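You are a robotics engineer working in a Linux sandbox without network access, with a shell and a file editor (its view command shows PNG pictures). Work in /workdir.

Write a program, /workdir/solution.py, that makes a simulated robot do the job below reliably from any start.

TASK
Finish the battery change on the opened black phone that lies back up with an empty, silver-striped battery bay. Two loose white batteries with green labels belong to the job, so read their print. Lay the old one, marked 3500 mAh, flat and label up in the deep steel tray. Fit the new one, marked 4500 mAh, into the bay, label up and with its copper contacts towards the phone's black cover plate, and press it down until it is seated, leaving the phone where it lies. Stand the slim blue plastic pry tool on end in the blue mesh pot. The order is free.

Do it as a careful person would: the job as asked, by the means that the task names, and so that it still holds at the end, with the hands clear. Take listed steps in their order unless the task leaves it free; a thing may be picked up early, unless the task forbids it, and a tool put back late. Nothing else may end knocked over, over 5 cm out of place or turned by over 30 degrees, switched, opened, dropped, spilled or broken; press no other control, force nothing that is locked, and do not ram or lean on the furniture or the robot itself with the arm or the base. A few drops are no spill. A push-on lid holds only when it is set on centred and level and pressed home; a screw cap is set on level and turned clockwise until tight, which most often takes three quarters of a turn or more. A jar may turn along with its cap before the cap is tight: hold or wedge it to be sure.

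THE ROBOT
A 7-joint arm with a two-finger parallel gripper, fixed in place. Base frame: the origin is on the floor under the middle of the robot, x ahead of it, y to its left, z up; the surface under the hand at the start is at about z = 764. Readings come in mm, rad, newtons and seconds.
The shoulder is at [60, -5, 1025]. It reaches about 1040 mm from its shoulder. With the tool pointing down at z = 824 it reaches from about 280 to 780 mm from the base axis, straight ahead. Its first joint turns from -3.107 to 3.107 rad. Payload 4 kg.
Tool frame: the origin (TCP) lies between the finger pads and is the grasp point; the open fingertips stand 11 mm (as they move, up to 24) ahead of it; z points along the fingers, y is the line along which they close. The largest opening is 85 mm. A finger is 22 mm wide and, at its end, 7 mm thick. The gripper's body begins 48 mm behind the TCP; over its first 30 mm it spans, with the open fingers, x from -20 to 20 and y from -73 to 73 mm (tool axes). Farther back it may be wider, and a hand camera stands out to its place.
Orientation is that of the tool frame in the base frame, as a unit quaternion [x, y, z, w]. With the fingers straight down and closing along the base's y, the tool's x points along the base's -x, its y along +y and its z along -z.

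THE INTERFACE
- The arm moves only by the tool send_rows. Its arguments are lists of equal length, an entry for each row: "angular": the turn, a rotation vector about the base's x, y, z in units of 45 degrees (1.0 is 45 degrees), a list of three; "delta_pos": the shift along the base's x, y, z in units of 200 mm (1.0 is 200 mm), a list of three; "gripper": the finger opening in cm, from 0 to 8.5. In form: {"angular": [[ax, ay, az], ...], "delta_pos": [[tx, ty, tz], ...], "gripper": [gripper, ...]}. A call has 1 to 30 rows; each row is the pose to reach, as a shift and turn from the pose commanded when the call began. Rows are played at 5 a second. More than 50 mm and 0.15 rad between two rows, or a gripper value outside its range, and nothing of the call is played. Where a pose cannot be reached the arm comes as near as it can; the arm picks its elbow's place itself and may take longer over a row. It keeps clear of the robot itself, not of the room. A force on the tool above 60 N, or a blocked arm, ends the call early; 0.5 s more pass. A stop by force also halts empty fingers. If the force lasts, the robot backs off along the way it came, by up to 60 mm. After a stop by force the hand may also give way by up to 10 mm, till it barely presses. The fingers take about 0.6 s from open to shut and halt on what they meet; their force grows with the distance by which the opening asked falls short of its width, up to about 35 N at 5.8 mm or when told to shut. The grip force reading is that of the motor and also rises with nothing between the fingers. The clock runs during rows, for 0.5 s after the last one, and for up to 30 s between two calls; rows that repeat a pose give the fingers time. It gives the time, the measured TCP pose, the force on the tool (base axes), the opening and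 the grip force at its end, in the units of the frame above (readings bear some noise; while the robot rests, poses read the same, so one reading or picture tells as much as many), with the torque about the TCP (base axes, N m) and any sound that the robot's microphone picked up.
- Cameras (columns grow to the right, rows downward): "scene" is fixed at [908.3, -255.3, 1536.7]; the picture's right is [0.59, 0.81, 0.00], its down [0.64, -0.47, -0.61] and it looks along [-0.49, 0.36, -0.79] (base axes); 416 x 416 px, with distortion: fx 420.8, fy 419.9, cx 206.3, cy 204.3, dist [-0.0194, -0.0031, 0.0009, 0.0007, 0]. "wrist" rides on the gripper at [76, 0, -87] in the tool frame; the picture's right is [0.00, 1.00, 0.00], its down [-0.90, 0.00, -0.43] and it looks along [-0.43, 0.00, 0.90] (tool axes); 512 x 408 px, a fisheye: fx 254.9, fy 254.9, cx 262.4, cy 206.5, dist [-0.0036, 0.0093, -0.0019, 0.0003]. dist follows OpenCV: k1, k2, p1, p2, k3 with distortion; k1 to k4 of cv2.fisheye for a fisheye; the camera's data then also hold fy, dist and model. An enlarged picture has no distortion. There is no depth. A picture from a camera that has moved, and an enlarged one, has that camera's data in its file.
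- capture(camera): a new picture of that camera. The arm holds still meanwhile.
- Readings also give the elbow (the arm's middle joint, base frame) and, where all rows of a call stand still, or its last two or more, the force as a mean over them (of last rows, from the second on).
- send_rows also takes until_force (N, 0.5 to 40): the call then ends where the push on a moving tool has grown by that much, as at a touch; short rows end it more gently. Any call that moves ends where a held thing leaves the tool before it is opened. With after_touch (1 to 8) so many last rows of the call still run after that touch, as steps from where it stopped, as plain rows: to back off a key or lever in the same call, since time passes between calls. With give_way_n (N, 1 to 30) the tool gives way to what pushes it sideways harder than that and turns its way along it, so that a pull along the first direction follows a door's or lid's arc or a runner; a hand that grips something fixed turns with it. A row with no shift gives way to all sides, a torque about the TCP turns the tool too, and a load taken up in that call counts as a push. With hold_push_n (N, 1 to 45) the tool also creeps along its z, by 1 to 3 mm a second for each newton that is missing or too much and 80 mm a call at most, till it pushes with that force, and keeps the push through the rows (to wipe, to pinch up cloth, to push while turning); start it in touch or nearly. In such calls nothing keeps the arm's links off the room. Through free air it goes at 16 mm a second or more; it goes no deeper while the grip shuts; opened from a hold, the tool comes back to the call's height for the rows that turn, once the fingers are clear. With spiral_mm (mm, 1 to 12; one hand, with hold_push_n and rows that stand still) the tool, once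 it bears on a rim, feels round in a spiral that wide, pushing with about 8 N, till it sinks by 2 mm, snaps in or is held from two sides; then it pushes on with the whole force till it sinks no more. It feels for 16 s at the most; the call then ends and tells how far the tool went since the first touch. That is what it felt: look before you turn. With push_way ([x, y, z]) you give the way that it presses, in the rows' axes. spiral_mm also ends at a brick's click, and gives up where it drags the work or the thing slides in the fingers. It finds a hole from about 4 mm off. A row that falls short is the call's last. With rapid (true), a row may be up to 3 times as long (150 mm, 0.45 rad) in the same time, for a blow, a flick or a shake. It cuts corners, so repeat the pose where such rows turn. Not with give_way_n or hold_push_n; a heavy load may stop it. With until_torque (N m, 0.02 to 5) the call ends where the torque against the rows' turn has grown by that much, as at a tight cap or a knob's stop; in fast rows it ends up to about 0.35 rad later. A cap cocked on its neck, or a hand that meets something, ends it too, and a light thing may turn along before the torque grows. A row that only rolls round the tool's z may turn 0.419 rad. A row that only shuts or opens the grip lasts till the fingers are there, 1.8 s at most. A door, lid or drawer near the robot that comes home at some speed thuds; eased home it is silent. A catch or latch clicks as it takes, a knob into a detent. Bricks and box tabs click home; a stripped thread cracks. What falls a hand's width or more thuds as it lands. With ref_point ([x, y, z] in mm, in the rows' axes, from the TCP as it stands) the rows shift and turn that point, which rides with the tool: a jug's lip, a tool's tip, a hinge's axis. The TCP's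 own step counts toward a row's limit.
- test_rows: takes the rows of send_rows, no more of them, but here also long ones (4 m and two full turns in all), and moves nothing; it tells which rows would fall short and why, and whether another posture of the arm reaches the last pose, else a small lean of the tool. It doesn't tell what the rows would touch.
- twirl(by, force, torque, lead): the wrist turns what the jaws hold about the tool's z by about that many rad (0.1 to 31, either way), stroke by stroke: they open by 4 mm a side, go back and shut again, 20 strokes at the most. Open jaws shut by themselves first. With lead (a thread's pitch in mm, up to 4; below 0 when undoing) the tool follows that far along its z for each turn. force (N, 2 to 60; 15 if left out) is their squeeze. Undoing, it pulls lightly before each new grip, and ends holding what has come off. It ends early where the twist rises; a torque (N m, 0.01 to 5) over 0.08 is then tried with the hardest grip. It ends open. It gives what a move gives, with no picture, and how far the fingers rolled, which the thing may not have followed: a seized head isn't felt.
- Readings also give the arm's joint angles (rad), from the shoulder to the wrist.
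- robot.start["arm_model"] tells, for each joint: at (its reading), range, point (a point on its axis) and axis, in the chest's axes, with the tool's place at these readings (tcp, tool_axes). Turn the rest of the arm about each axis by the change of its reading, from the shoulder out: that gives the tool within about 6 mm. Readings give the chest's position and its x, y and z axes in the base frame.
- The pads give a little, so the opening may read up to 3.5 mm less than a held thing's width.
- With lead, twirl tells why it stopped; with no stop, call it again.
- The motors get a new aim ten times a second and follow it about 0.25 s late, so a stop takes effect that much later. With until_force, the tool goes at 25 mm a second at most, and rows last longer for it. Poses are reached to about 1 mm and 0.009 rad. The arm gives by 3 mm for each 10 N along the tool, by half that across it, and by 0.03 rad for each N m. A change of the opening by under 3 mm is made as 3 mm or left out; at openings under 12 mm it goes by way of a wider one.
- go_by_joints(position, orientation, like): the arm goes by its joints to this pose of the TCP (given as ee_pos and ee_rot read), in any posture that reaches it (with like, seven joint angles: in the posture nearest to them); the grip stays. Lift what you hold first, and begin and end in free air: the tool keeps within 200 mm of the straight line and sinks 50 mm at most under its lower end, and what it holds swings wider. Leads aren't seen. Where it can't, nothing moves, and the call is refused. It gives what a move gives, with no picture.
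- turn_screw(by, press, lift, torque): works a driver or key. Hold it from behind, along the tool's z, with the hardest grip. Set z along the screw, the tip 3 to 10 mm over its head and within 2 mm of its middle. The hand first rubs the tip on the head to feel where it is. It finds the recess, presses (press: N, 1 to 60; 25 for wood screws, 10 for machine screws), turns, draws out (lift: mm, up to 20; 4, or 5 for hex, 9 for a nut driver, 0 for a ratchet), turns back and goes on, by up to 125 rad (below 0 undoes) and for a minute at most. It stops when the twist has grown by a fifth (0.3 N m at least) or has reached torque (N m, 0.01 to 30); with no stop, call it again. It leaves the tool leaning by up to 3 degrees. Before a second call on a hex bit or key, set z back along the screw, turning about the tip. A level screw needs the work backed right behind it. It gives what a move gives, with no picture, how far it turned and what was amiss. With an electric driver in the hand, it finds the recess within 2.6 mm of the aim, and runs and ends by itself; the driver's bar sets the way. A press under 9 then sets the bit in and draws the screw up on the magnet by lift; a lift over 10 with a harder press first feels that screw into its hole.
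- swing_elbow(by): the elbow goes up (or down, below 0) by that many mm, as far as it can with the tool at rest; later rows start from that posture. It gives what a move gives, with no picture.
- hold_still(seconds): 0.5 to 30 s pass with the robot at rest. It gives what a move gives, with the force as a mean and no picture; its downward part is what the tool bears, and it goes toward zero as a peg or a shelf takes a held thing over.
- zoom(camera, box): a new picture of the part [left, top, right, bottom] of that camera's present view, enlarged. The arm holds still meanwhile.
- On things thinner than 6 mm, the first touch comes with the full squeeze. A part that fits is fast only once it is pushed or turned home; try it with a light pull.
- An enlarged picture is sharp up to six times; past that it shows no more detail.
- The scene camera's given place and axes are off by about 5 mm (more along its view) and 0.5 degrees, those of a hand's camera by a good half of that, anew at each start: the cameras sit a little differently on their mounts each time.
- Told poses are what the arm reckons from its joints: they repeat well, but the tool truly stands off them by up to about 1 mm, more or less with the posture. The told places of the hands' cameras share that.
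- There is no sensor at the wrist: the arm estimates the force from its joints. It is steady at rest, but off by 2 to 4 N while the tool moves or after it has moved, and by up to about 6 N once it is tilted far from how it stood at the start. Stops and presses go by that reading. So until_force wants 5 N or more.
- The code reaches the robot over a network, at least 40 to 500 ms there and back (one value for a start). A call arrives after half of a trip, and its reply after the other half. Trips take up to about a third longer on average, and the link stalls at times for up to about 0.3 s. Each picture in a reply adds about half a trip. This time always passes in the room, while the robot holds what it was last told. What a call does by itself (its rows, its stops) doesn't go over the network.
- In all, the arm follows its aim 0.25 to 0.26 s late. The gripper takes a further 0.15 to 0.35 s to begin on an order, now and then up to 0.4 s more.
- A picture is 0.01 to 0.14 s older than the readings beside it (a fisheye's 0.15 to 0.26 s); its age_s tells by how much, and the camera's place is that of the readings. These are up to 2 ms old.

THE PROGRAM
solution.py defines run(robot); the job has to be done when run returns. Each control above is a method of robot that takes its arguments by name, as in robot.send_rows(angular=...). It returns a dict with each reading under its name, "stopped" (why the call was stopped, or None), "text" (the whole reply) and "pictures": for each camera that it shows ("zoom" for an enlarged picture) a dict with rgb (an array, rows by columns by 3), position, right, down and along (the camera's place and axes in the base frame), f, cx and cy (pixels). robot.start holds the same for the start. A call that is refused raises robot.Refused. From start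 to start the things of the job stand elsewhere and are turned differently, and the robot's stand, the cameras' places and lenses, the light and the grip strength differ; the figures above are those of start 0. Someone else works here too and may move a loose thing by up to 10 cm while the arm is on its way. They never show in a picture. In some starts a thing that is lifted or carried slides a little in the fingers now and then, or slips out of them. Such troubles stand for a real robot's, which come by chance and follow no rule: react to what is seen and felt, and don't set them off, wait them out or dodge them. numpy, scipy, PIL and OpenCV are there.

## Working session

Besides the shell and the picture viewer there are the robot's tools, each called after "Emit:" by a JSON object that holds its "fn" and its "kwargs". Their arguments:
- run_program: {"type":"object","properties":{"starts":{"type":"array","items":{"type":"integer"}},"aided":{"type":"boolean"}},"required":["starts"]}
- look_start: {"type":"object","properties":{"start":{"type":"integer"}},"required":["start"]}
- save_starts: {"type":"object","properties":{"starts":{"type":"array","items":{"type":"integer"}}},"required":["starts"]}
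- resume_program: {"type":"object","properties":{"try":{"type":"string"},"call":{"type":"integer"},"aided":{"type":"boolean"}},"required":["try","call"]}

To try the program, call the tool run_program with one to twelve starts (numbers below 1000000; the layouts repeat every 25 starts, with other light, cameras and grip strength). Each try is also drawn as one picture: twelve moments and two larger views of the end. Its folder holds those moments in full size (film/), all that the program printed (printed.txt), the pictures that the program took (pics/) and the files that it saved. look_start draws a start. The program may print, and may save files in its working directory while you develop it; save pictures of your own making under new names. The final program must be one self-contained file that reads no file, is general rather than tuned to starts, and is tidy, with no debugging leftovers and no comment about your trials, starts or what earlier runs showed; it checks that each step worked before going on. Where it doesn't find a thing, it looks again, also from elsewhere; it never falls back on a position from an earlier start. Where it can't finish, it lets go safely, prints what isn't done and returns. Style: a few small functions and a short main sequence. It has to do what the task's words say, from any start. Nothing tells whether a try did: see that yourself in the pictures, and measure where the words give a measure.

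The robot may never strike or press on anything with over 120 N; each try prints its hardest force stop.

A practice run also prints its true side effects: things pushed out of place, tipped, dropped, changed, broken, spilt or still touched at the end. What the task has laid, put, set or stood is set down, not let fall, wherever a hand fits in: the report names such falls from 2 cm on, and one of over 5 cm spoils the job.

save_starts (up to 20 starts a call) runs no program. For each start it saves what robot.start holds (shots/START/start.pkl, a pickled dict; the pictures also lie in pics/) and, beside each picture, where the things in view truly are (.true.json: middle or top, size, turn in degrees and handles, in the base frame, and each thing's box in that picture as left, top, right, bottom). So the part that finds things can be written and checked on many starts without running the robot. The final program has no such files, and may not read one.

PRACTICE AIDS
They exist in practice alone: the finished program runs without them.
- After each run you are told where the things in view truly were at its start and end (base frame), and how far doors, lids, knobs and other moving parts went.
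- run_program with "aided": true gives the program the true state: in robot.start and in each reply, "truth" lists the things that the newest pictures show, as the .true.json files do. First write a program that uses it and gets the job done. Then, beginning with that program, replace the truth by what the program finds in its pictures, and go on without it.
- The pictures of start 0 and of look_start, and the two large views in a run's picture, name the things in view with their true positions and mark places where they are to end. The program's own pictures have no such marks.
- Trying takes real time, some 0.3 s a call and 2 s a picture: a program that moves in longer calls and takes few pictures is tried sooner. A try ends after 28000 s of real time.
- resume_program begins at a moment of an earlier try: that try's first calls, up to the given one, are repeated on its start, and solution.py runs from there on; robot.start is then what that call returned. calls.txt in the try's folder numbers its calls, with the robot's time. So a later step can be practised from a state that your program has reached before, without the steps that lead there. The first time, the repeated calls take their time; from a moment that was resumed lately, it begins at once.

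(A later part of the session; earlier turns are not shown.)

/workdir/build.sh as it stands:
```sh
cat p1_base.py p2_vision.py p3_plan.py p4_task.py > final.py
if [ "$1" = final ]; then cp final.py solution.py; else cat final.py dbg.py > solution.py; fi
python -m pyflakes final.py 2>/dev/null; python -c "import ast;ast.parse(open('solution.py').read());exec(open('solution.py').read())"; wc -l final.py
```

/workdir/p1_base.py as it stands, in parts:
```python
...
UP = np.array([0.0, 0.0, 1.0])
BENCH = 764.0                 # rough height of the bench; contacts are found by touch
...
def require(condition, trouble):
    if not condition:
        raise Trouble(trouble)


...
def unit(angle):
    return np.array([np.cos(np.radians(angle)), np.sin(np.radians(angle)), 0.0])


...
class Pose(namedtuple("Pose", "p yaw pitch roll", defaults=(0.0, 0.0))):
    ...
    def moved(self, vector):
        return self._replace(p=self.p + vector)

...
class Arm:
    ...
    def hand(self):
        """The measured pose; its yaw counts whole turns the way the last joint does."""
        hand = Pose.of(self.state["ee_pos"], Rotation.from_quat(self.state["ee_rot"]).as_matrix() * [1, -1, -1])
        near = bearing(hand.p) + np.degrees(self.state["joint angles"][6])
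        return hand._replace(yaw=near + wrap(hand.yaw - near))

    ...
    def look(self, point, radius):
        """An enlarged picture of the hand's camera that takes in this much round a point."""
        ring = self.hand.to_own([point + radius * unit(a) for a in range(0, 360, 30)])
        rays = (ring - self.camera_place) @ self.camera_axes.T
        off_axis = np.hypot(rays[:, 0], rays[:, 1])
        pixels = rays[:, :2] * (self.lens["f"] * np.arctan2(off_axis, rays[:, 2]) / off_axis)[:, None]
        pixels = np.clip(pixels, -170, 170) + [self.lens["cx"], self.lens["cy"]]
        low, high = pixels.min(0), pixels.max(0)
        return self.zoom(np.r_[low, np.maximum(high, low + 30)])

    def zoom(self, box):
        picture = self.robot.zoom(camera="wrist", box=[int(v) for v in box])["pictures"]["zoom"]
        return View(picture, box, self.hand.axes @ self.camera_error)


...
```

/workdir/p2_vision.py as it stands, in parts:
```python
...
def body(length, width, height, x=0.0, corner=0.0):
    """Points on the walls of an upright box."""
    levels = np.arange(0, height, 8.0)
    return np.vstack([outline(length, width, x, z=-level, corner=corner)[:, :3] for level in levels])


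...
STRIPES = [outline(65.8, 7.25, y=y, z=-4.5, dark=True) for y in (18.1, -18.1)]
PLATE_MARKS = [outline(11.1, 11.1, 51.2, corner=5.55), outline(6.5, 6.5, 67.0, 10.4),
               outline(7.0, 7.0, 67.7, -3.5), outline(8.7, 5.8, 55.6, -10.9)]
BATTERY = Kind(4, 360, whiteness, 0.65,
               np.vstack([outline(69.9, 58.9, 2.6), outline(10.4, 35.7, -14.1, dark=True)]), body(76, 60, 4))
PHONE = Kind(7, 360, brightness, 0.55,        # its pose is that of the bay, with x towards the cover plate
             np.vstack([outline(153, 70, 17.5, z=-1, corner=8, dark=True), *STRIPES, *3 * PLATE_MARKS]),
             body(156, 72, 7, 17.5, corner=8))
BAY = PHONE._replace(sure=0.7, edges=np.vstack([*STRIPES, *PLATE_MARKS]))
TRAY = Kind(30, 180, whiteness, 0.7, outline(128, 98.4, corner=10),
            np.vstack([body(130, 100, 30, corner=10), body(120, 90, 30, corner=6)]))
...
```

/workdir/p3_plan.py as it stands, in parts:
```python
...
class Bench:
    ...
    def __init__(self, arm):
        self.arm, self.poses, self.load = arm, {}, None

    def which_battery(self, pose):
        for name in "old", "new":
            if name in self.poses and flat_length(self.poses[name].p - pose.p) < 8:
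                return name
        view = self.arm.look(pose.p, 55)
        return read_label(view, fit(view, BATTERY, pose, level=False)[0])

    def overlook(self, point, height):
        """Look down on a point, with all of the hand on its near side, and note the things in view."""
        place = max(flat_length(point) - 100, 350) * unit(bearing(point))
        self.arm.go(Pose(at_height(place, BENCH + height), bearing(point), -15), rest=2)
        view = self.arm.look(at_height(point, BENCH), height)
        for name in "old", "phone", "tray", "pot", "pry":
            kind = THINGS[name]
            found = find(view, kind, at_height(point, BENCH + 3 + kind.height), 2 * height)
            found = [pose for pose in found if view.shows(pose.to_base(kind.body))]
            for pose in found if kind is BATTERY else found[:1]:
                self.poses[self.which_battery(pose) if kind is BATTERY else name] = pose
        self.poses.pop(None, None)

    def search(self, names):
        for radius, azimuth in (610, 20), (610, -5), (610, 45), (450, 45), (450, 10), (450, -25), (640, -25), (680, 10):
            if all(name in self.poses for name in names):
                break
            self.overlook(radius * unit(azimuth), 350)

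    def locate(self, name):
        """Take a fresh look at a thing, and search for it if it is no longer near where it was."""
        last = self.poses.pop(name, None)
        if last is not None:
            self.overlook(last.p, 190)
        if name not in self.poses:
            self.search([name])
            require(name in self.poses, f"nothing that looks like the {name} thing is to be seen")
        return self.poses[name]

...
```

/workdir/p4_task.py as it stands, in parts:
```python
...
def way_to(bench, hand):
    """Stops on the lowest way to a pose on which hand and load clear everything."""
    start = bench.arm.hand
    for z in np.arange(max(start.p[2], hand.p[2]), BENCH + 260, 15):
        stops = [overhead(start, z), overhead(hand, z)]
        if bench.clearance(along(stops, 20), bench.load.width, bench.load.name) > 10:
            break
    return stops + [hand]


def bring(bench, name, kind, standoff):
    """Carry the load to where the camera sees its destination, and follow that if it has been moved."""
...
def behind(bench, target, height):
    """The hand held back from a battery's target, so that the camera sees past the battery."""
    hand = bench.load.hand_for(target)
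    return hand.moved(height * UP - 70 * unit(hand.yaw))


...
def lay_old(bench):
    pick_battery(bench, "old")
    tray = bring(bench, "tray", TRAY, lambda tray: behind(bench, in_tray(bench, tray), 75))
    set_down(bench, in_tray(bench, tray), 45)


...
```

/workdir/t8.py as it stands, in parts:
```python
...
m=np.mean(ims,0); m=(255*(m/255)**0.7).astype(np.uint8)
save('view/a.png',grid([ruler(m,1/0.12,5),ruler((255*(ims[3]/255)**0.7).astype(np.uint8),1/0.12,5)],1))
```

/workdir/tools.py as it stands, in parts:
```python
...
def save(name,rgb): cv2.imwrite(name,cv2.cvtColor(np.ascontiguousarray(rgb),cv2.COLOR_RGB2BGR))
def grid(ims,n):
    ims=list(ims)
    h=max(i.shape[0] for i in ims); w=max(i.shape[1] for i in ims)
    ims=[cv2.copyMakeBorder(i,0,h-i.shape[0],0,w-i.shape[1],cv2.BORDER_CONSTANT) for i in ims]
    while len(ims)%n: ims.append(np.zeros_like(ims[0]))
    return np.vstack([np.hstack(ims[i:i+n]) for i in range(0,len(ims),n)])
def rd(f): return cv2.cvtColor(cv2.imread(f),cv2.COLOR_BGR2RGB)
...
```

View /workdir/runs/013_start3/film.png

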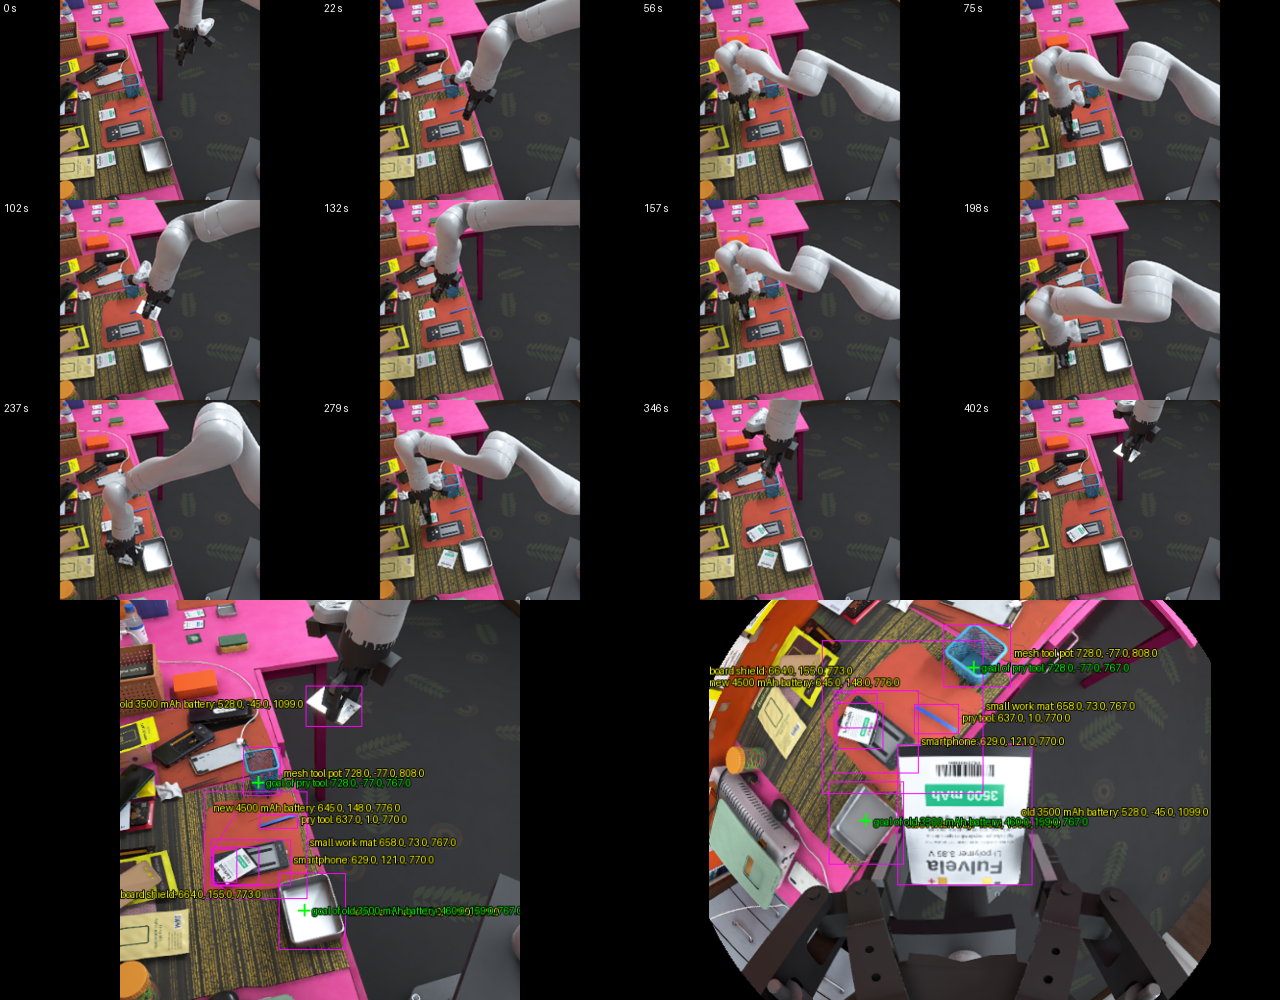

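```bash
cd /workdir && sed -n 28,45p runs/013_start3/calls.txt | cut -c1-200; grep -n -i "left" runs/013_start3/calls.txt | cut -c1-200; ls runs/013_start3/pics/*.png | xargs -n1 basename | tr '\n' ' '
```

```text
28 62.3 s send_rows
29 64.8 s send_rows
30 65.3 s zoom
31 67.8 s send_rows
32 69.9 s send_rows
33 70.3 s zoom
34 72.5 s send_rows
35 75.0 s send_rows
36 76.7 s send_rows
37 77.1 s zoom
38 83.1 s send_rows
39 83.6 s zoom
40 84.7 s zoom
41 87.8 s send_rows
42 93.3 s send_rows
43 95.8 s send_rows
44 96.3 s zoom
45 102.3 s send_rows
000_scene.png 000_wrist.png 004_zoom.png 005_zoom.png 006_zoom.png 009_zoom.png 012_zoom.png 014_zoom.png 017_zoom.png 019_zoom.png 022_zoom.png 023_zoom.png 028_zoom.png 034_zoom.png 038_zoom.png 042_zoom.png 047_zoom.png 050_zoom.png 051_zoom.png 056_zoom.png 059_zoom.png 060_zoom.png 061_zoom.png 073_zoom.png 074_zoom.png 080_zoom.png 086_zoom.png 089_zoom.png 093_zoom.png 099_zoom.png 100_zoom.png 101_zoom.png 106_zoom.png 111_zoom.png 114_zoom.png 118_zoom.png 124_zoom.png 125_zoom.png 126_zoom.png 130_zoom.png 134_zoom.png 137_zoom.png 141_zoom.png 145_zoom.png 146_zoom.png 147_zoom.png 150_zoom.png 151_zoom.png 155_zoom.png 159_zoom.png 162_zoom.png 165_zoom.png 170_zoom.png 174_zoom.png 175_zoom.png 178_zoom.png 180_zoom.png 183_zoom.png 185_zoom.png 187_zoom.png 190_zoom.png 192_zoom.png 194_zoom.png 199_zoom.png 200_zoom.png 204_zoom.png 210_zoom.png 213_zoom.png 216_zoom.png 221_zoom.png 223_zoom.png 225_zoom.png 227_zoom.png 
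```

```bash
cd /workdir && cat > pv.py <<'E'
import sys,glob
from tools import *
d=glob.glob(f'runs/{sys.argv[1]}*')[0]; names=sorted(glob.glob(d+'/pics/*zoom.png'))
sel=sys.argv[2:]
if sel and sel[0].startswith('-'): names=names[int(sel[0]):]
elif sel: names=[n for n in names if int(n.split('/')[-1][:3]) in map(int,sel)]
size=400 if len(names)<=8 else 260
ims=[cv2.putText(cv2.resize(rd(n),(size,size),interpolation=cv2.INTER_AREA),n.split('/')[-1][:3],(4,16),0,0.55,(255,255,0),2) for n in names]
save('view/a.png',grid(ims,min(len(ims),4 if size==400 else 6)))
E
python pv.py 013 38 42 47 50 56 89 137 216
```

```text
(no output)
```

View /workdir/view/a.png

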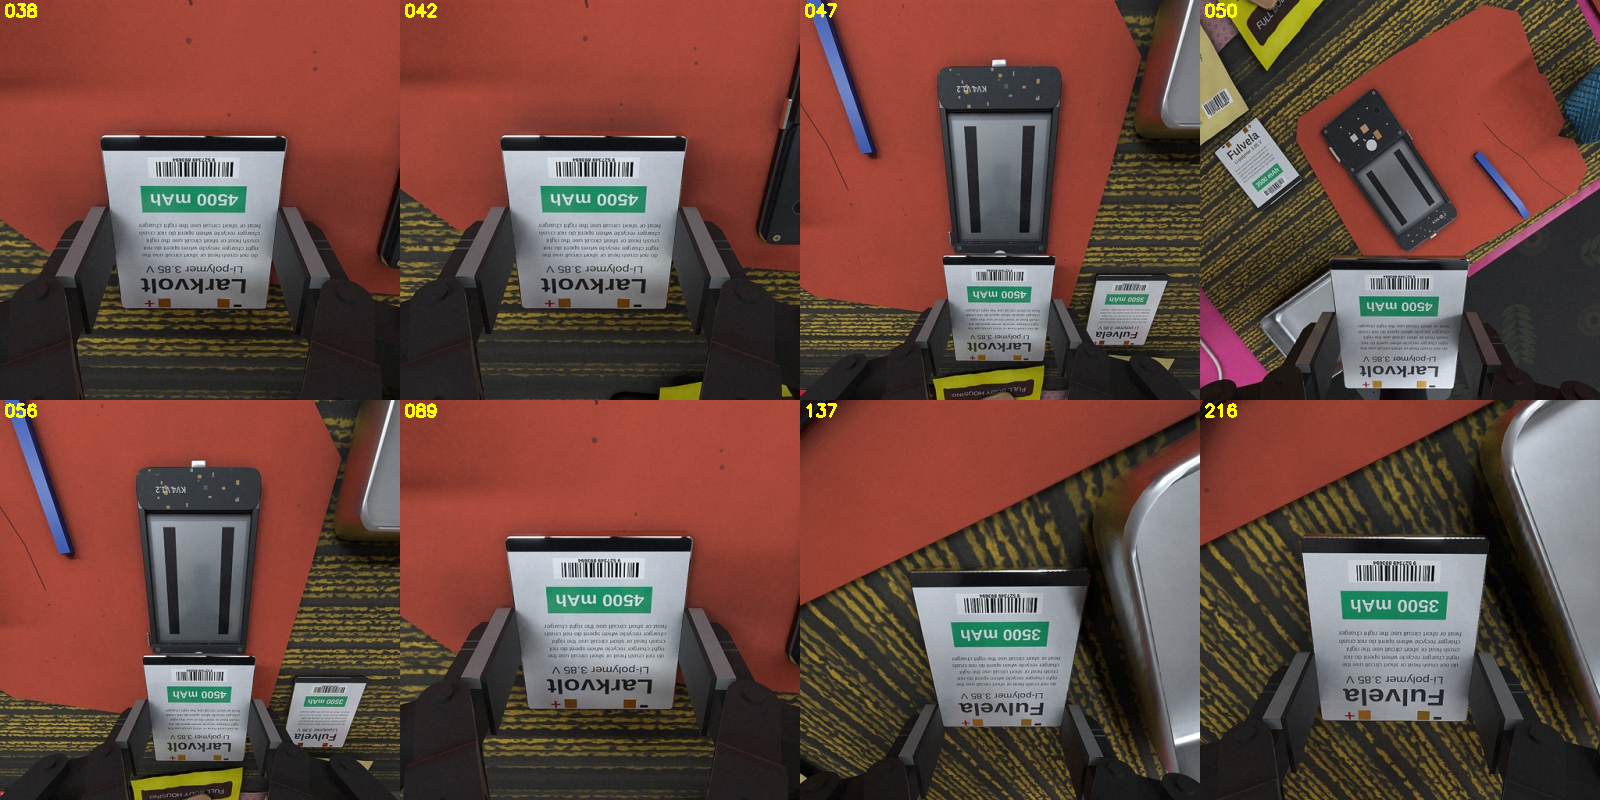

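```bash
cd /workdir && cat > ed.py <<'E'
def sub(f,*pairs):
    s=open(f).read()
    for a,b in zip(pairs[::2],pairs[1::2]):
        assert s.count(a)==1,(f,s.count(a),a)
        s=s.replace(a,b)
    open(f,'w').write(s)
def cut(f,start,end,new):
    s=open(f).read(); a=s.index(start); b=s.index(end,a) if end else len(s)
    open(f,'w').write(s[:a]+new+s[b:])
E
python - <<'E'
from ed import *
sub('p1_base.py',"np.clip(pixels, -170, 170)","np.clip(pixels, [-170, -195], 170)")
sub('p2_vision.py',"BAY = PHONE._replace(sure=0.7, edges=np.vstack([*STRIPES, *PLATE_MARKS]))","BAY = PHONE._replace(period=180, sure=0.85, edges=np.vstack(STRIPES), body=body(80, 62, 4))")
sub('p3_plan.py',"self.arm, self.poses, self.load = arm, {}, None","self.arm, self.poses, self.fresh, self.load = arm, {}, set(), None",
"if name in self.poses and flat_length","if name in self.fresh and flat_length",
'''                self.poses[self.which_battery(pose) if kind is BATTERY else name] = pose
        self.poses.pop(None, None)
''','''                name = self.which_battery(pose) if kind is BATTERY else name
                if name:
                    self.poses[name] = pose
                    self.fresh.add(name)
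''',"if all(name in self.poses for name in names):","if self.fresh.issuperset(names):",
'''        last = self.poses.pop(name, None)
        if last is not None:
            self.overlook(last.p, 190)
        if name not in self.poses:
            self.search([name])
            require(name in self.poses, f"nothing that looks like the {name} thing is to be seen")
''','''        self.fresh.discard(name)
        if name in self.poses:
            self.overlook(self.poses[name].p, 190)
        self.search([name])
        require(name in self.fresh, f"{name} is not to be seen")
''')
sub('p4_task.py',"for z in np.arange(max(start.p[2], hand.p[2]), BENCH + 260, 15):","for z in max(start.p[2], hand.p[2]) + np.arange(0, 200, 15):",
"hand.moved(height * UP - 70 * unit(hand.yaw))","hand.moved(height * UP - 68 * unit(hand.yaw))",
'bring(bench, "tray", TRAY, lambda','bring(bench, "tray", TRAY._replace(sure=0.45), lambda')
E
sh build.sh
```

```text
823 final.py
```

Emit:
{"fn": "run_program", "kwargs": {"starts": [0,1,2,4]}}

```text
start 0: the program ran to its end; ended at 221 s after 141 calls; force stops 0; side effects: none; picture: runs/014_start0/film.png
truly, at the start (base frame, mm): old 3500 mAh battery middle [580.0, 227.0, 766.0], turned -45.0 degrees; inside of the steel wash tray top [440.0, 171.0, 767.0], turned 88.0 degrees; smartphone middle [579.0, 79.0, 770.0], turned 123.0 degrees; pry tool middle [628.0, -81.0, 770.0], turned 148.0 degrees; blue tool pot top [693.0, -113.0, 767.0], turned -45.0 degrees; steel wash tray middle [440.0, 171.0, 779.0], turned 88.0 degrees; heat button middle [362.0, 322.0, 819.0], slid to -0.0 (shut 0.0, open 2.0); earbud case lid middle [464.0, 344.0, 779.0], turned to -0.0 degrees (shut 0.0, open 100.0); vacuum button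 middle [364.0, 321.0, 792.0], slid to -0.0 (shut 0.0, open 2.0); usb plug middle [432.0, 323.0, 767.0], turned -57.0 degrees; jar lid middle [591.0, 399.0, 847.0], turned -45.0 degrees; spare parts box middle [698.0, 363.0, 1024.0], turned -44.0 degrees; earbud case middle [464.0, 344.0, 767.0], turned -45.0 degrees; spare parts box middle [628.0, 435.0, 1021.0], turned -44.0 degrees; spare parts box middle [701.0, 366.0, 997.0], turned -44.0 degrees; perforated silicone pad middle [386.0, 427.0, 863.0], turned -45.0 degrees
truly, at the end (base frame, mm): old 3500 mAh battery middle [439.0, 171.0, 770.0], turned 88.0 degrees; inside of the steel wash tray top [440.0, 171.0, 767.0], turned 88.0 degrees; smartphone middle [579.0, 79.0, 770.0], turned 123.0 degrees; pry tool middle [686.0, -120.0, 801.0], turned 7.0 degrees; blue tool pot top [682.0, -126.0, 767.0], turned -46.0 degrees; mesh tool pot middle [682.0, -126.0, 808.0], turned -46.0 degrees; small work mat top [622.0, 37.0, 767.0], turned -45.0 degrees; board shield middle [538.0, 52.0, 773.0], turned 123.0 degrees; new 4500 mAh battery middle [594.0, 89.0, 772.0], turned 123.0 degrees; bent tweezers middle [834.0, -34.0, 765.0], turned -36.0 degrees; bent tweezer leg middle [841.0, -35.0, 765.0], turned to -0.0 degrees (shut 0.0, open 5.0); display frame middle [845.0, -141.0, 767.0], turned -32.0 degrees; thick usb plug middle [835.0, -205.0, 774.0], turned 25.0 degrees; shallow bench drawer middle [548.0, 143.0, 707.0], slid to 0.0 (shut 0.0, open 270.0); crumpled tissue middle [881.0, 18.0, 773.0], its own corners [[843.0, 14.0, 764.0], [887.0, -15.0, 765.0], [921.0, 22.0, 772.0], [878.0, 53.0, 768.0]], 86% lying open; steel wash tray middle [440.0, 171.0, 779.0], turned 88.0 degrees
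truly, parts that move: heat button slides from 0 (shut) to 2 (open) mm: -0 at the start, -0 to -0 on the way, -0 at the end; earbud case lid turns from 0 (shut) to 100 (open) degrees: -0 at the start, -0 to -0 on the way, -0 at the end; vacuum button slides from 0 (shut) to 2 (open) mm: -0 at the start, -0 to -0 on the way, -0 at the end; shallow bench drawer slides from 0 (shut) to 270 (open) mm: 0 at the start, 0 to 0 on the way, 0 at the end; white phone power key slides from 0 (shut) to 0 (open) mm: -0 at the start, -0 to -0 on the way, -0 at the end; white phone charging port slides from 0 (shut) to 0 (open) mm: 0 at the start, 0 to 0 on the way, 0 at the end; bent tweezer leg turns from 0 (shut) to 5 (open) degrees: -0 at the start, -0 to -0 on the way, -0 at the end
hand [594.4  88.8 793.1] 32.6 -0.2 0.2 w 67.9 F [ 0.3  0.6 -0.3] 
85 locate new -> [594.2  89.2 775.9] 213.0 0.3 -0.5 
85 new_is_in_bay -> True [ 0.2 -0.1  1.8] -0.2 0.3 -0.5
91 confirm new -> [595.   89.4 772. ] 212.8 -0.5 -0.2 
95 touch 18 -> True hand [593.8  89.6 798.4] 8.9 0.1 0.0 w 0.0 F [-0.9  0.   1.8] snap
98 press_home -> None hand [593.8  89.7 894.6] 8.9 0.0 -0.1 w 0.0 F [0.2 0.7 0.9] snap
100 locate new -> [594.6  89.7 774.5] 213.0 0.2 -0.4 
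100 new_is_in_bay -> True [-0.1  0.1  0.7] -0.1 0.2 -0.4
104 locate old -> [579.8 227.3 768.5] 45.2 -0.0 0.5 
104 choose_grasp old -> [579.8 227.3 781.1] -134.8 0.0 0.0 
113 confirm old -> [579.6 226.9 765.1] 45.1 -0.7 -0.1 
117 touch 18 -> True hand [579.7 226.3 781.3] -135.0 0.0 0.0 w 67.9 F [-0.2 -0.9  1.8] snap
117 confirm old -> [579.2 227.  765. ] 45.1 -0.8 -0.1 
121 set_opening 0 -> None hand [580.3 226.7 783.5] -134.8 0.3 -0.0 w 60.1 F [-1.6 -0.6  7.6] snap
125 measure -> None in hand [  0.5  -0.5 -18.6] -179.9 -0.4 -0.1 w 60.1
134 confirm tray -> [439.3 171.9 790.9] 88.3 0.0 0.0 
139 measure -> None in hand [  0.5  -0.5 -18.5] -179.7 -0.6 0.2 w 60.1
142 measure -> None in hand [  0.4  -0.5 -18.7] -179.9 -0.7 -0.1 w 60.1
146 touch 20 -> True hand [439.  171.8 788.1] -1.8 -1.0 0.1 w 60.1 F [-0.2  0.6  2. ] snap
148 set_opening 68.0 -> None hand [439.2 171.8 788.1] -1.8 -1.0 0.1 w 67.9 F [0.1 0.8 1.7] snap
154 locate old -> [439.6 171.7 772. ] 178.3 -0.3 0.2 
158 locate pot -> [ 693.6 -112.4  848.6] 45.2 -0.0 0.0 
162 locate pry -> [628.1 -80.9 773. ] 58.4 0.0 0.0 
162 choose_grasp pry -> [ 607.7 -114.2  793.5] 58.4 -30.0 0.0 
168 confirm pry -> [629.1 -80.8 773. ] 57.9 0.0 0.0 
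175 touch 18 -> True hand [ 608.1 -114.2  794. ] 58.0 -29.6 0.0 w 16.7 F [ 0.6 -1.9  2.9] snap
175 confirm pry -> [629.1 -80.5 773. ] 57.9 0.0 0.0 
178 set_opening 0 -> None hand [ 608.5 -114.6  794.1] 58.0 -29.7 -0.3 w 7.1 F [ 1.5 -3.4  5. ] snap
182 measure -> None in hand [ 24.4   0.7 -41.9] 0.2 35.3 0.3 w 7.1
182 choose_side [ 693.3 -112.1  848.1] 44.9 0.0 -0.0 -> 239.85154264727007 
193 confirm pot -> [ 694.  -111.4  849.5] 45.2 -0.0 -0.0 
198 measure -> None in hand [ 24.4   0.7 -40.7] 0.2 33.8 0.3 w 7.1
202 measure -> None in hand [  2.9   0.7 -57.4] 1.1 76.4 1.2 w 7.1
210 touch 20 -> True hand [699.9 -99.9 873.8] -119.9 5.6 -0.1 w 7.1 F [1.1 0.1 2.3] snap
212 set_opening 17.0 -> None hand [ 698.4 -100.3  874.5] -120.1 5.5 -0.5 w 16.7 F [0.3 0.8 3.9] snap
219 locate pot -> [ 682.7 -125.1  848.7] 44.1 -0.0 0.0 
all done

start 1: the program ran to its end; ended at 224 s after 148 calls; force stops 0; side effects: none; picture: runs/014_start1/film.png
truly, at the start (base frame, mm): old 3500 mAh battery middle [580.0, 297.0, 766.0], turned -45.0 degrees; inside of the steel wash tray top [435.0, 234.0, 767.0], turned 142.0 degrees; smartphone middle [626.0, 164.0, 770.0], turned 120.0 degrees; pry tool middle [652.0, 25.0, 770.0], turned -46.0 degrees; vacuum button middle [364.0, 391.0, 792.0], slid to -0.0 (shut 0.0, open 2.0); steel wash tray middle [435.0, 234.0, 779.0], turned 142.0 degrees; perforated silicone pad middle [386.0, 498.0, 863.0], turned -46.0 degrees; usb plug middle [432.0, 393.0, 767.0], turned -57.0 degrees; earbud case lid middle [464.0, 415.0, 779.0], turned to -0.0 degrees (shut 0.0, open 100.0); phone back cover middle [259.0, 374.0, 767.0], turned -45.0 degrees; earbud case middle [464.0, 415.0, 767.0], turned -45.0 degrees; jar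 lid middle [591.0, 470.0, 847.0], turned -45.0 degrees; spare parts box middle [628.0, 506.0, 1021.0], turned -44.0 degrees; spare parts box middle [636.0, 502.0, 970.0], turned -44.0 degrees; spare parts box middle [629.0, 509.0, 996.0], turned -45.0 degrees; screen separator middle [432.0, 538.0, 814.0], turned -45.0 degrees
truly, at the end (base frame, mm): old 3500 mAh battery middle [438.0, 234.0, 770.0], turned 143.0 degrees; inside of the steel wash tray top [435.0, 234.0, 767.0], turned 142.0 degrees; smartphone middle [627.0, 164.0, 770.0], turned 120.0 degrees; pry tool middle [652.0, 25.0, 770.0], turned -46.0 degrees; blue tool pot top [693.0, -42.0, 767.0], turned -45.0 degrees; mesh tool pot middle [693.0, -42.0, 808.0], turned -45.0 degrees; sim tray middle [594.0, 120.0, 771.0], turned -150.0 degrees; board shield middle [584.0, 140.0, 773.0], turned 120.0 degrees; small work mat top [622.0, 108.0, 767.0], turned -45.0 degrees; white phone power key middle [591.0, 187.0, 771.0], slid to -0.0 (shut 0.0, open 0.0); new 4500 mAh battery middle [642.0, 173.0, 772.0], turned 120.0 degrees; white phone charging port middle [695.0, 203.0, 771.0], slid to 0.0 (shut 0.0, open 0.0); steel wash tray middle [435.0, 234.0, 779.0], turned 142.0 degrees; shallow bench drawer middle [548.0, 213.0, 707.0], slid to 0.0 (shut 0.0, open 270.0); bent tweezers middle [834.0, 36.0, 765.0], turned -36.0 degrees; bent tweezer leg middle [841.0, 36.0, 765.0], turned to -0.0 degrees (shut 0.0, open 5.0)
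truly, parts that move: vacuum button slides from 0 (shut) to 2 (open) mm: -0 at the start, -0 to -0 on the way, -0 at the end; earbud case lid turns from 0 (shut) to 100 (open) degrees: -0 at the start, -0 to -0 on the way, -0 at the end; shallow bench drawer slides from 0 (shut) to 270 (open) mm: 0 at the start, 0 to 0 on the way, 0 at the end; white phone power key slides from 0 (shut) to 0 (open) mm: -0 at the start, -0 to -0 on the way, -0 at the end; white phone charging port slides from 0 (shut) to 0 (open) mm: 0 at the start, 0 to 0 on the way, 0 at the end; bent tweezer leg turns from 0 (shut) to 5 (open) degrees: -0 at the start, -0 to -0 on the way, -0 at the end; heat button slides from 0 (shut) to 2 (open) mm: -0 at the start, -0 to -0 on the way, -0 at the end; ninety degree key slides from 0 (shut) to 2 (open) mm: -0 at the start, -0 to -0 on the way, -0 at the end
 
109 touch 18 -> True hand [580.  296.4 780.4] -135.3 -0.1 -0.0 w 67.9 F [-0.6  0.2  3. ] snap
109 confirm old -> [579.7 296.4 764.9] 45.0 -0.5 -0.2 
113 set_opening 0 -> None hand [580.3 297.2 782.7] -135.2 0.1 0.0 w 60.0 F [-1.1 -0.   7.7] snap
trouble: stopped in row 6: the held thing left the tool
124 locate old -> [579.2 296.9 766.1] 44.8 -0.6 0.2 
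124 choose_grasp old -> [579.2 296.9 778.7] -135.2 0.0 0.0 
133 confirm old -> [579.2 297.  765.1] 44.8 -0.4 -0.1 
139 touch 18 -> True hand [579.3 296.1 780.2] -135.3 -0.3 0.0 w 68.4 F [0.7 0.3 1.1] snap
139 confirm old -> [579.6 297.  764.8] 44.8 -0.5 -0.1 
143 set_opening 0 -> None hand [580.5 297.1 782.8] -135.3 0.2 0.1 w 60.0 F [-0.2 -0.7  6.6] snap
147 measure -> None in hand [  0.6  -0.2 -18. ] -179.9 -0.1 0.1 w 60.0
156 confirm tray -> [435.  233.6 790.9] 141.9 -0.0 -0.0 
trouble: stopped in row 6: the held thing left the tool
164 locate pot -> [692.7 -42.9 848.9] 45.0 -0.0 0.0 
167 locate pry -> [652.4  25.2 773. ] 43.7 0.0 0.0 
trouble: there is no room to take hold of pry
170 set_opening 8.0 -> None hand [552.1  20.8 954.4] 2.2 -14.9 0.1 w 7.9 F [-2.  -1.2  1.9] snap
173 locate pot -> [692.4 -42.8 849. ] 44.9 -0.0 0.0 
176 locate pry -> [651.7  24.9 773. ] 43.5 0.0 0.0 
trouble: there is no room to take hold of pry
180 set_opening 15.9 -> None hand [552.5  21.2 954.3] 2.0 -14.9 -0.0 w 16.1 F [ 0.8 -1.3 -1.3] snap
184 locate old -> [438.2 233.1 770.7] 232.8 1.4 -2.8 
188 locate pot -> [692.5 -42.8 849.2] 45.0 0.0 0.0 
192 locate pry -> [651.9  24.7 773. ] 43.6 0.0 0.0 
trouble: there is no room to take hold of pry
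195 set_opening 24.1 -> None hand [551.8  20.9 954.4] 2.4 -14.9 0.0 w 24.0 F [-1.  -0.1  0.8] snap
198 locate pot -> [692.6 -42.8 849.1] 45.0 0.0 0.0 
201 locate pry -> [652.1  25.  773. ] 43.7 0.0 0.0 
trouble: there is no room to take hold of pry
204 set_opening 32.0 -> None hand [552.5  21.5 955.2] 2.0 -14.8 -0.3 w 31.9 F [ 0.4 -2.3  0.4] snap
207 locate pot -> [692.8 -43.1 848.8] 45.0 0.0 0.0 
210 locate pry -> [651.9  24.9 773. ] 43.3 0.0 0.0 
trouble: there is no room to take hold of pry
213 set_opening 39.9 -> None hand [552.6  20.9 954.3] 2.2 -15.3 -0.1 w 40.1 F [ 1.2 -1.4  0.8] snap
216 locate pot -> [692.3 -42.8 848.7] 45.0 -0.0 0.0 
219 locate pry -> [651.7  25.4 773. ] 43.7 0.0 0.0 
trouble: there is no room to take hold of pry
223 set_opening 48.1 -> None hand [552.   21.6 954. ] 2.4 -15.2 -0.3 w 48.0 F [-0.4  0.2  0.1] snap
not done: the pry tool does not stand in the pot

start 2: the program ran to its end; ended at 394 s after 255 calls; force stops 0; side effects: none; picture: runs/014_start2/film.png
truly, at the start (base frame, mm): old 3500 mAh battery middle [580.0, 297.0, 766.0], turned -45.0 degrees; inside of the steel wash tray top [424.0, 242.0, 767.0], turned -128.0 degrees; smartphone middle [587.0, 178.0, 770.0], turned -39.0 degrees; pry tool middle [645.0, 61.0, 770.0], turned -103.0 degrees; blue tool pot top [693.0, -42.0, 767.0], turned -45.0 degrees; steel wash tray middle [424.0, 242.0, 779.0], turned -128.0 degrees; vacuum button middle [364.0, 392.0, 792.0], slid to -0.0 (shut 0.0, open 2.0); spare parts box middle [698.0, 433.0, 1024.0], turned -44.0 degrees; spare parts box middle [628.0, 506.0, 1021.0], turned -44.0 degrees; earbud case lid middle [464.0, 415.0, 779.0], turned to -0.0 degrees (shut 0.0, open 100.0); usb plug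 middle [432.0, 393.0, 767.0], turned -57.0 degrees; spare parts box middle [701.0, 436.0, 997.0], turned -44.0 degrees; jar lid middle [591.0, 470.0, 847.0], turned -45.0 degrees; spare parts box middle [636.0, 502.0, 970.0], turned -44.0 degrees; perforated silicone pad middle [386.0, 498.0, 863.0], turned -45.0 degrees; spare parts box middle [701.0, 436.0, 970.0], turned -45.0 degrees
truly, at the end (base frame, mm): old 3500 mAh battery middle [421.0, 233.0, 770.0], turned 52.0 degrees; inside of the steel wash tray top [424.0, 242.0, 767.0], turned -128.0 degrees; smartphone middle [587.0, 178.0, 770.0], turned -39.0 degrees; pry tool middle [682.0, -50.0, 805.0], turned 135.0 degrees; blue tool pot top [681.0, -53.0, 767.0], turned -45.0 degrees; mesh tool pot middle [681.0, -53.0, 808.0], turned -45.0 degrees; small work mat top [622.0, 108.0, 767.0], turned -45.0 degrees; new 4500 mAh battery middle [576.0, 164.0, 772.0], turned -39.0 degrees; board shield middle [618.0, 217.0, 773.0], turned -39.0 degrees; display frame middle [845.0, -70.0, 767.0], turned -32.0 degrees; bent tweezers middle [834.0, 37.0, 765.0], turned -36.0 degrees; thick usb plug middle [835.0, -134.0, 774.0], turned 25.0 degrees; bent tweezer leg middle [841.0, 36.0, 765.0], turned to -0.0 degrees (shut 0.0, open 5.0); shallow bench drawer middle [548.0, 213.0, 707.0], slid to 0.0 (shut 0.0, open 270.0); crumpled tissue middle [881.0, 89.0, 773.0], its own corners [[843.0, 84.0, 764.0], [887.0, 56.0, 765.0], [921.0, 93.0, 772.0], [878.0, 123.0, 768.0]], 86% lying open; steel wash tray middle [424.0, 242.0, 779.0], turned -128.0 degrees
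truly, parts that move: vacuum button slides from 0 (shut) to 2 (open) mm: -0 at the start, -0 to -0 on the way, -0 at the end; earbud case lid turns from 0 (shut) to 100 (open) degrees: -0 at the start, -0 to -0 on the way, -0 at the end; shallow bench drawer slides from 0 (shut) to 270 (open) mm: 0 at the start, 0 to 0 on the way, 0 at the end; white phone charging port slides from 0 (shut) to 0 (open) mm: 0 at the start, 0 to 0 on the way, -0 at the end; white phone power key slides from 0 (shut) to 0 (open) mm: -0 at the start, -0 to -0 on the way, -0 at the end; bent tweezer leg turns from 0 (shut) to 5 (open) degrees: -0 at the start, -0 to -0 on the way, -0 at the end; heat button slides from 0 (shut) to 2 (open) mm: -0 at the start, -0 to -0 on the way, -0 at the end; ninety degree key slides from 0 (shut) to 2 (open) mm: -0 at the start, -0 to -0 on the way, -0 at the end
830.2] 15.9 0.0 0.0 w 7.9 F [-0.3 -2.2  1.6] 
269 locate pot -> [693.  -41.5 847.9] 45.1 -0.0 0.0 
273 locate pry -> [645.4  62.3 773. ] 166.8 0.0 0.0 
273 choose_grasp pry -> [607.4  71.2 793.5] -13.2 -30.0 0.0 
278 confirm pry -> [646.5  61.5 773. ] 166.5 0.0 0.0 
284 touch 18 -> True hand [608.8  71.4 792.9] -13.3 -30.0 -0.3 w 16.7 F [-0.5 -3.1  2. ] 
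trouble: pry is not where it was
286 set_opening 24.7 -> None hand [609.   71.4 792.9] -13.3 -30.0 -0.3 w 24.9 F [ 0.1 -3.3  1.5] 
290 locate pot -> [692.9 -41.3 848.1] 45.0 -0.0 0.0 
294 locate pry -> [645.5  62.3 773. ] 166.7 0.0 0.0 
294 choose_grasp pry -> [607.4  71.3 793.5] -13.3 -30.0 0.0 
300 confirm pry -> [646.4  61.8 773. ] 166.6 0.0 0.0 
304 touch 18 -> True hand [608.4  70.9 792.9] -13.4 -30.1 0.1 w 16.7 F [-1.  -4.3  1.5] 
trouble: pry is not where it was
306 set_opening 24.7 -> None hand [608.6  71.  793. ] -13.4 -30.2 0.2 w 24.9 F [-0.5 -4.3  0.6] 
310 locate new -> [575.9 164.5 771.7] 51.4 -0.6 0.3 
310 new_is_in_bay -> True [-1.   0.   0.4] -0.0 -0.6 0.3
310 new_is_in_bay -> True [-1.   0.   0.4] -0.0 -0.6 0.3
316 confirm new -> [578.6 168.3 770.9] -128.5 0.0 0.0 
320 touch 18 -> True hand [577.6 165.5 797.4] 16.1 -0.1 0.1 w 0.0 F [-0.6 -1.4  0.9] snap
323 press_home -> None hand [576.6 164.9 894. ] 16.1 -0.2 0.1 w 0.0 F [-0.9 -0.8  0.4] snap
325 locate new -> [576.  165.1 770.4] 51.4 -0.4 0.1 
325 new_is_in_bay -> True [-0.5 -0.  -1.2] 0.0 -0.4 0.1
330 locate pot -> [692.8 -41.4 848.1] 45.0 -0.0 0.0 
334 locate pry -> [645.3  62.3 773. ] 166.7 0.0 0.0 
334 choose_grasp pry -> [607.3  71.3 793.5] -13.3 -30.0 0.0 
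339 confirm pry -> [646.5  61.5 773. ] 166.5 0.0 0.0 
346 touch 18 -> True hand [608.   70.  793.1] -13.3 -30.0 0.0 w 16.7 F [-0.5 -3.8  0.7] snap
346 confirm pry -> [646.4  61.6 773. ] 166.6 0.0 0.0 
350 set_opening 0 -> None hand [608.7  68.6 793. ] -13.3 -30.2 0.0 w 7.7 F [-1.4 -5.7  4.6] snap
354 measure -> None in hand [ 23.3   1.8 -40.3] -0.0 34.5 -0.0 w 7.7
354 choose_side [691.7 -40.2 848.5] 44.8 -0.0 -0.0 -> 224.81327771466002 
364 confirm pot -> [694.1 -40.5 849.2] 44.5 0.0 0.0 
368 measure -> None in hand [ 23.3   1.8 -40. ] -0.0 34.1 -0.0 w 7.7
373 measure -> None in hand [ -5.8   1.8 -55.2] -173.3 89.7 -173.3 w 7.7
382 touch 20 -> True hand [704.6 -27.4 855.1] -135.4 -8.2 -0.0 w 7.7 F [-1.7 -2.1  1.8] snap
384 set_opening 17.0 -> None hand [704.6 -27.5 855.1] -135.4 -8.3 0.1 w 16.7 F [-1.6 -2.1  1.9] snap
392 locate pot -> [680.8 -52.4 848. ] 44.4 -0.0 0.0 
all done

start 4: the program ran to its end; ended at 227 s after 146 calls; force stops 0; side effects: none; picture: runs/014_start4/film.png
truly, at the start (base frame, mm): old 3500 mAh battery middle [651.0, 297.0, 766.0], turned -45.0 degrees; inside of the steel wash tray top [495.0, 269.0, 767.0], turned 45.0 degrees; smartphone middle [648.0, 174.0, 770.0], turned 136.0 degrees; pry tool middle [692.0, 71.0, 770.0], turned -19.0 degrees; blue tool pot top [764.0, -42.0, 767.0], turned -45.0 degrees; phone back cover middle [330.0, 374.0, 767.0], turned -45.0 degrees; heat button middle [433.0, 393.0, 819.0], slid to -0.0 (shut 0.0, open 2.0); vacuum button middle [435.0, 391.0, 792.0], slid to -0.0 (shut 0.0, open 2.0); long usb lead middle [288.0, 594.0, 836.0]; perforated silicone pad middle [457.0, 498.0, 863.0], turned -46.0 degrees; usb plug middle [503.0, 393.0, 767.0], turned -57.0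 degrees; steel wash tray middle [495.0, 269.0, 779.0], turned 45.0 degrees; screen separator middle [502.0, 538.0, 814.0], turned -45.0 degrees; earbud case lid middle [534.0, 415.0, 779.0], turned to -0.0 degrees (shut 0.0, open 100.0); earbud case middle [534.0, 415.0, 767.0], turned -45.0 degrees; separator cord middle [537.0, 588.0, 836.0]
truly, at the end (base frame, mm): old 3500 mAh battery middle [494.0, 269.0, 770.0], turned 45.0 degrees; inside of the steel wash tray top [495.0, 269.0, 767.0], turned 45.0 degrees; smartphone middle [648.0, 174.0, 770.0], turned 136.0 degrees; pry tool middle [692.0, 71.0, 770.0], turned -19.0 degrees; blue tool pot top [764.0, -42.0, 767.0], turned -45.0 degrees; sim tray middle [629.0, 122.0, 771.0], turned -134.0 degrees; board shield middle [614.0, 139.0, 773.0], turned 136.0 degrees; small work mat top [693.0, 108.0, 767.0], turned -45.0 degrees; white phone power key middle [607.0, 186.0, 771.0], slid to -0.0 (shut 0.0, open 0.0); new 4500 mAh battery middle [660.0, 187.0, 772.0], turned 136.0 degrees; mesh tool pot middle [764.0, -42.0, 808.0], turned -45.0 degrees; white phone charging port middle [702.0, 230.0, 771.0], slid to 0.0 (shut 0.0, open 0.0); steel wash tray middle [495.0, 269.0, 779.0], turned 45.0 degrees; shallow bench drawer middle [619.0, 213.0, 707.0], slid to 0.0 (shut 0.0, open 270.0); bent tweezers middle [905.0, 36.0, 765.0], turned -36.0 degrees; bent tweezer leg middle [911.0, 36.0, 765.0], turned to -0.0 degrees (shut 0.0, open 5.0)
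truly, parts that move: heat button slides from 0 (shut) to 2 (open) mm: -0 at the start, -0 to -0 on the way, -0 at the end; vacuum button slides from 0 (shut) to 2 (open) mm: -0 at the start, -0 to -0 on the way, -0 at the end; earbud case lid turns from 0 (shut) to 100 (open) degrees: -0 at the start, -0 to -0 on the way, -0 at the end; white phone power key slides from 0 (shut) to 0 (open) mm: -0 at the start, -0 to -0 on the way, -0 at the end; white phone charging port slides from 0 (shut) to 0 (open) mm: 0 at the start, 0 to 0 on the way, 0 at the end; shallow bench drawer slides from 0 (shut) to 270 (open) mm: 0 at the start, 0 to 0 on the way, 0 at the end; bent tweezer leg turns from 0 (shut) to 5 (open) degrees: -0 at the start, -0 to -0 on the way, -0 at the end; earbud case charging port slides from 0 (shut) to 0 (open) mm: 0 at the start, 0 to 0 on the way, 0 at the end
True [-0.3  0.  -0.7] 0.1 0.3 -1.0
108 locate old -> [649.4 296.7 766.5] 45.1 -0.4 0.5 
108 choose_grasp old -> [655.  302.4 779.1] -134.9 0.0 0.0 
118 confirm old -> [650.  296.7 765.6] 45.2 -0.5 0.1 
122 touch 18 -> True hand [656.  302.6 780.8] -135.0 -0.2 -0.4 w 67.8 F [-1.6  2.2  3. ] snap
122 confirm old -> [650.1 296.6 765.1] 45.2 -0.5 0.0 
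126 set_opening 0 -> None hand [656.3 302.7 782.7] -134.6 0.3 -0.0 w 60.2 F [-1.4  1.5  5.7] snap
130 measure -> None in hand [  8.1  -0.  -17.2] 179.8 -0.3 -0.1 w 60.2
138 confirm tray -> [494.4 268.6 790.4] 45.2 -0.0 0.0 
143 measure -> None in hand [  8.1  -0.1 -17.2] 179.8 -0.5 -0.1 w 60.2
146 measure -> None in hand [  8.1  -0.1 -17.1] 179.9 -0.4 0.1 w 60.2
152 touch 20 -> True hand [488.7 274.2 786.8] -44.4 -0.1 0.1 w 60.2 F [-2.3 -0.4  2. ] snap
154 set_opening 68.0 -> None hand [488.5 274.2 786.8] -44.9 -0.3 0.5 w 67.8 F [-2.1  0.6  2. ] snap
161 locate old -> [493.4 268.3 770.5] 135.0 0.6 -0.4 
166 locate pot -> [763.3 -41.9 849.4] 45.2 -0.0 0.0 
170 locate pry -> [691.5  72.9 773. ] 71.2 0.0 0.0 
trouble: there is no room to take hold of pry
173 set_opening 75.8 -> None hand [592.2  60.8 954.6] 5.7 -14.9 0.1 w 76.2 F [ 1.   0.4 -2.1] snap
177 locate pot -> [763.1 -41.5 849.4] 45.1 -0.0 0.0 
181 locate pry -> [691.5  72.6 773. ] 71.2 0.0 0.0 
trouble: there is no room to take hold of pry
184 set_opening 84.2 -> None hand [592.1  60.9 953.9] 5.7 -15.1 -0.2 w 85.1 F [ 0.6  0.8 -0.6] snap
188 locate pot -> [763.4 -42.  849.2] 45.2 -0.0 0.0 
192 locate pry -> [691.5  72.7 773. ] 71.0 0.0 0.0 
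trouble: there is no room to take hold of pry
195 set_opening 85 -> None hand [592.5  61.3 953.6] 5.4 -14.8 -0.0 w 85.1 F [1.1 0.7 0.7] snap
198 locate pot -> [763.2 -41.8 849.6] 45.2 -0.0 0.0 
202 locate pry -> [691.5  72.4 773. ] 71.2 0.0 0.0 
trouble: there is no room to take hold of pry
205 set_opening 85 -> None hand [591.8  60.3 954.6] 5.8 -14.9 -0.3 w 85.1 F [-0.8  1.3 -0.2] snap
208 locate pot -> [763.2 -41.6 849.8] 45.2 -0.0 0.0 
212 locate pry -> [691.4  72.5 773. ] 71.2 0.0 0.0 
trouble: there is no room to take hold of pry
215 set_opening 85 -> None hand [591.8  61.  953.6] 5.9 -15.0 0.0 w 85.1 F [0.8 1.  0.8] snap
219 locate pot -> [763.1 -41.8 849.5] 45.2 -0.0 0.0 
223 locate pry -> [691.6  72.5 773. ] 71.0 0.0 0.0 
trouble: there is no room to take hold of pry
226 set_opening 85 -> None hand [591.6  62.1 955. ] 5.6 -15.1 -0.0 w 85.1 F [ 1.1  1.4 -0.3] snap
not done: the pry tool does not stand in the pot
```

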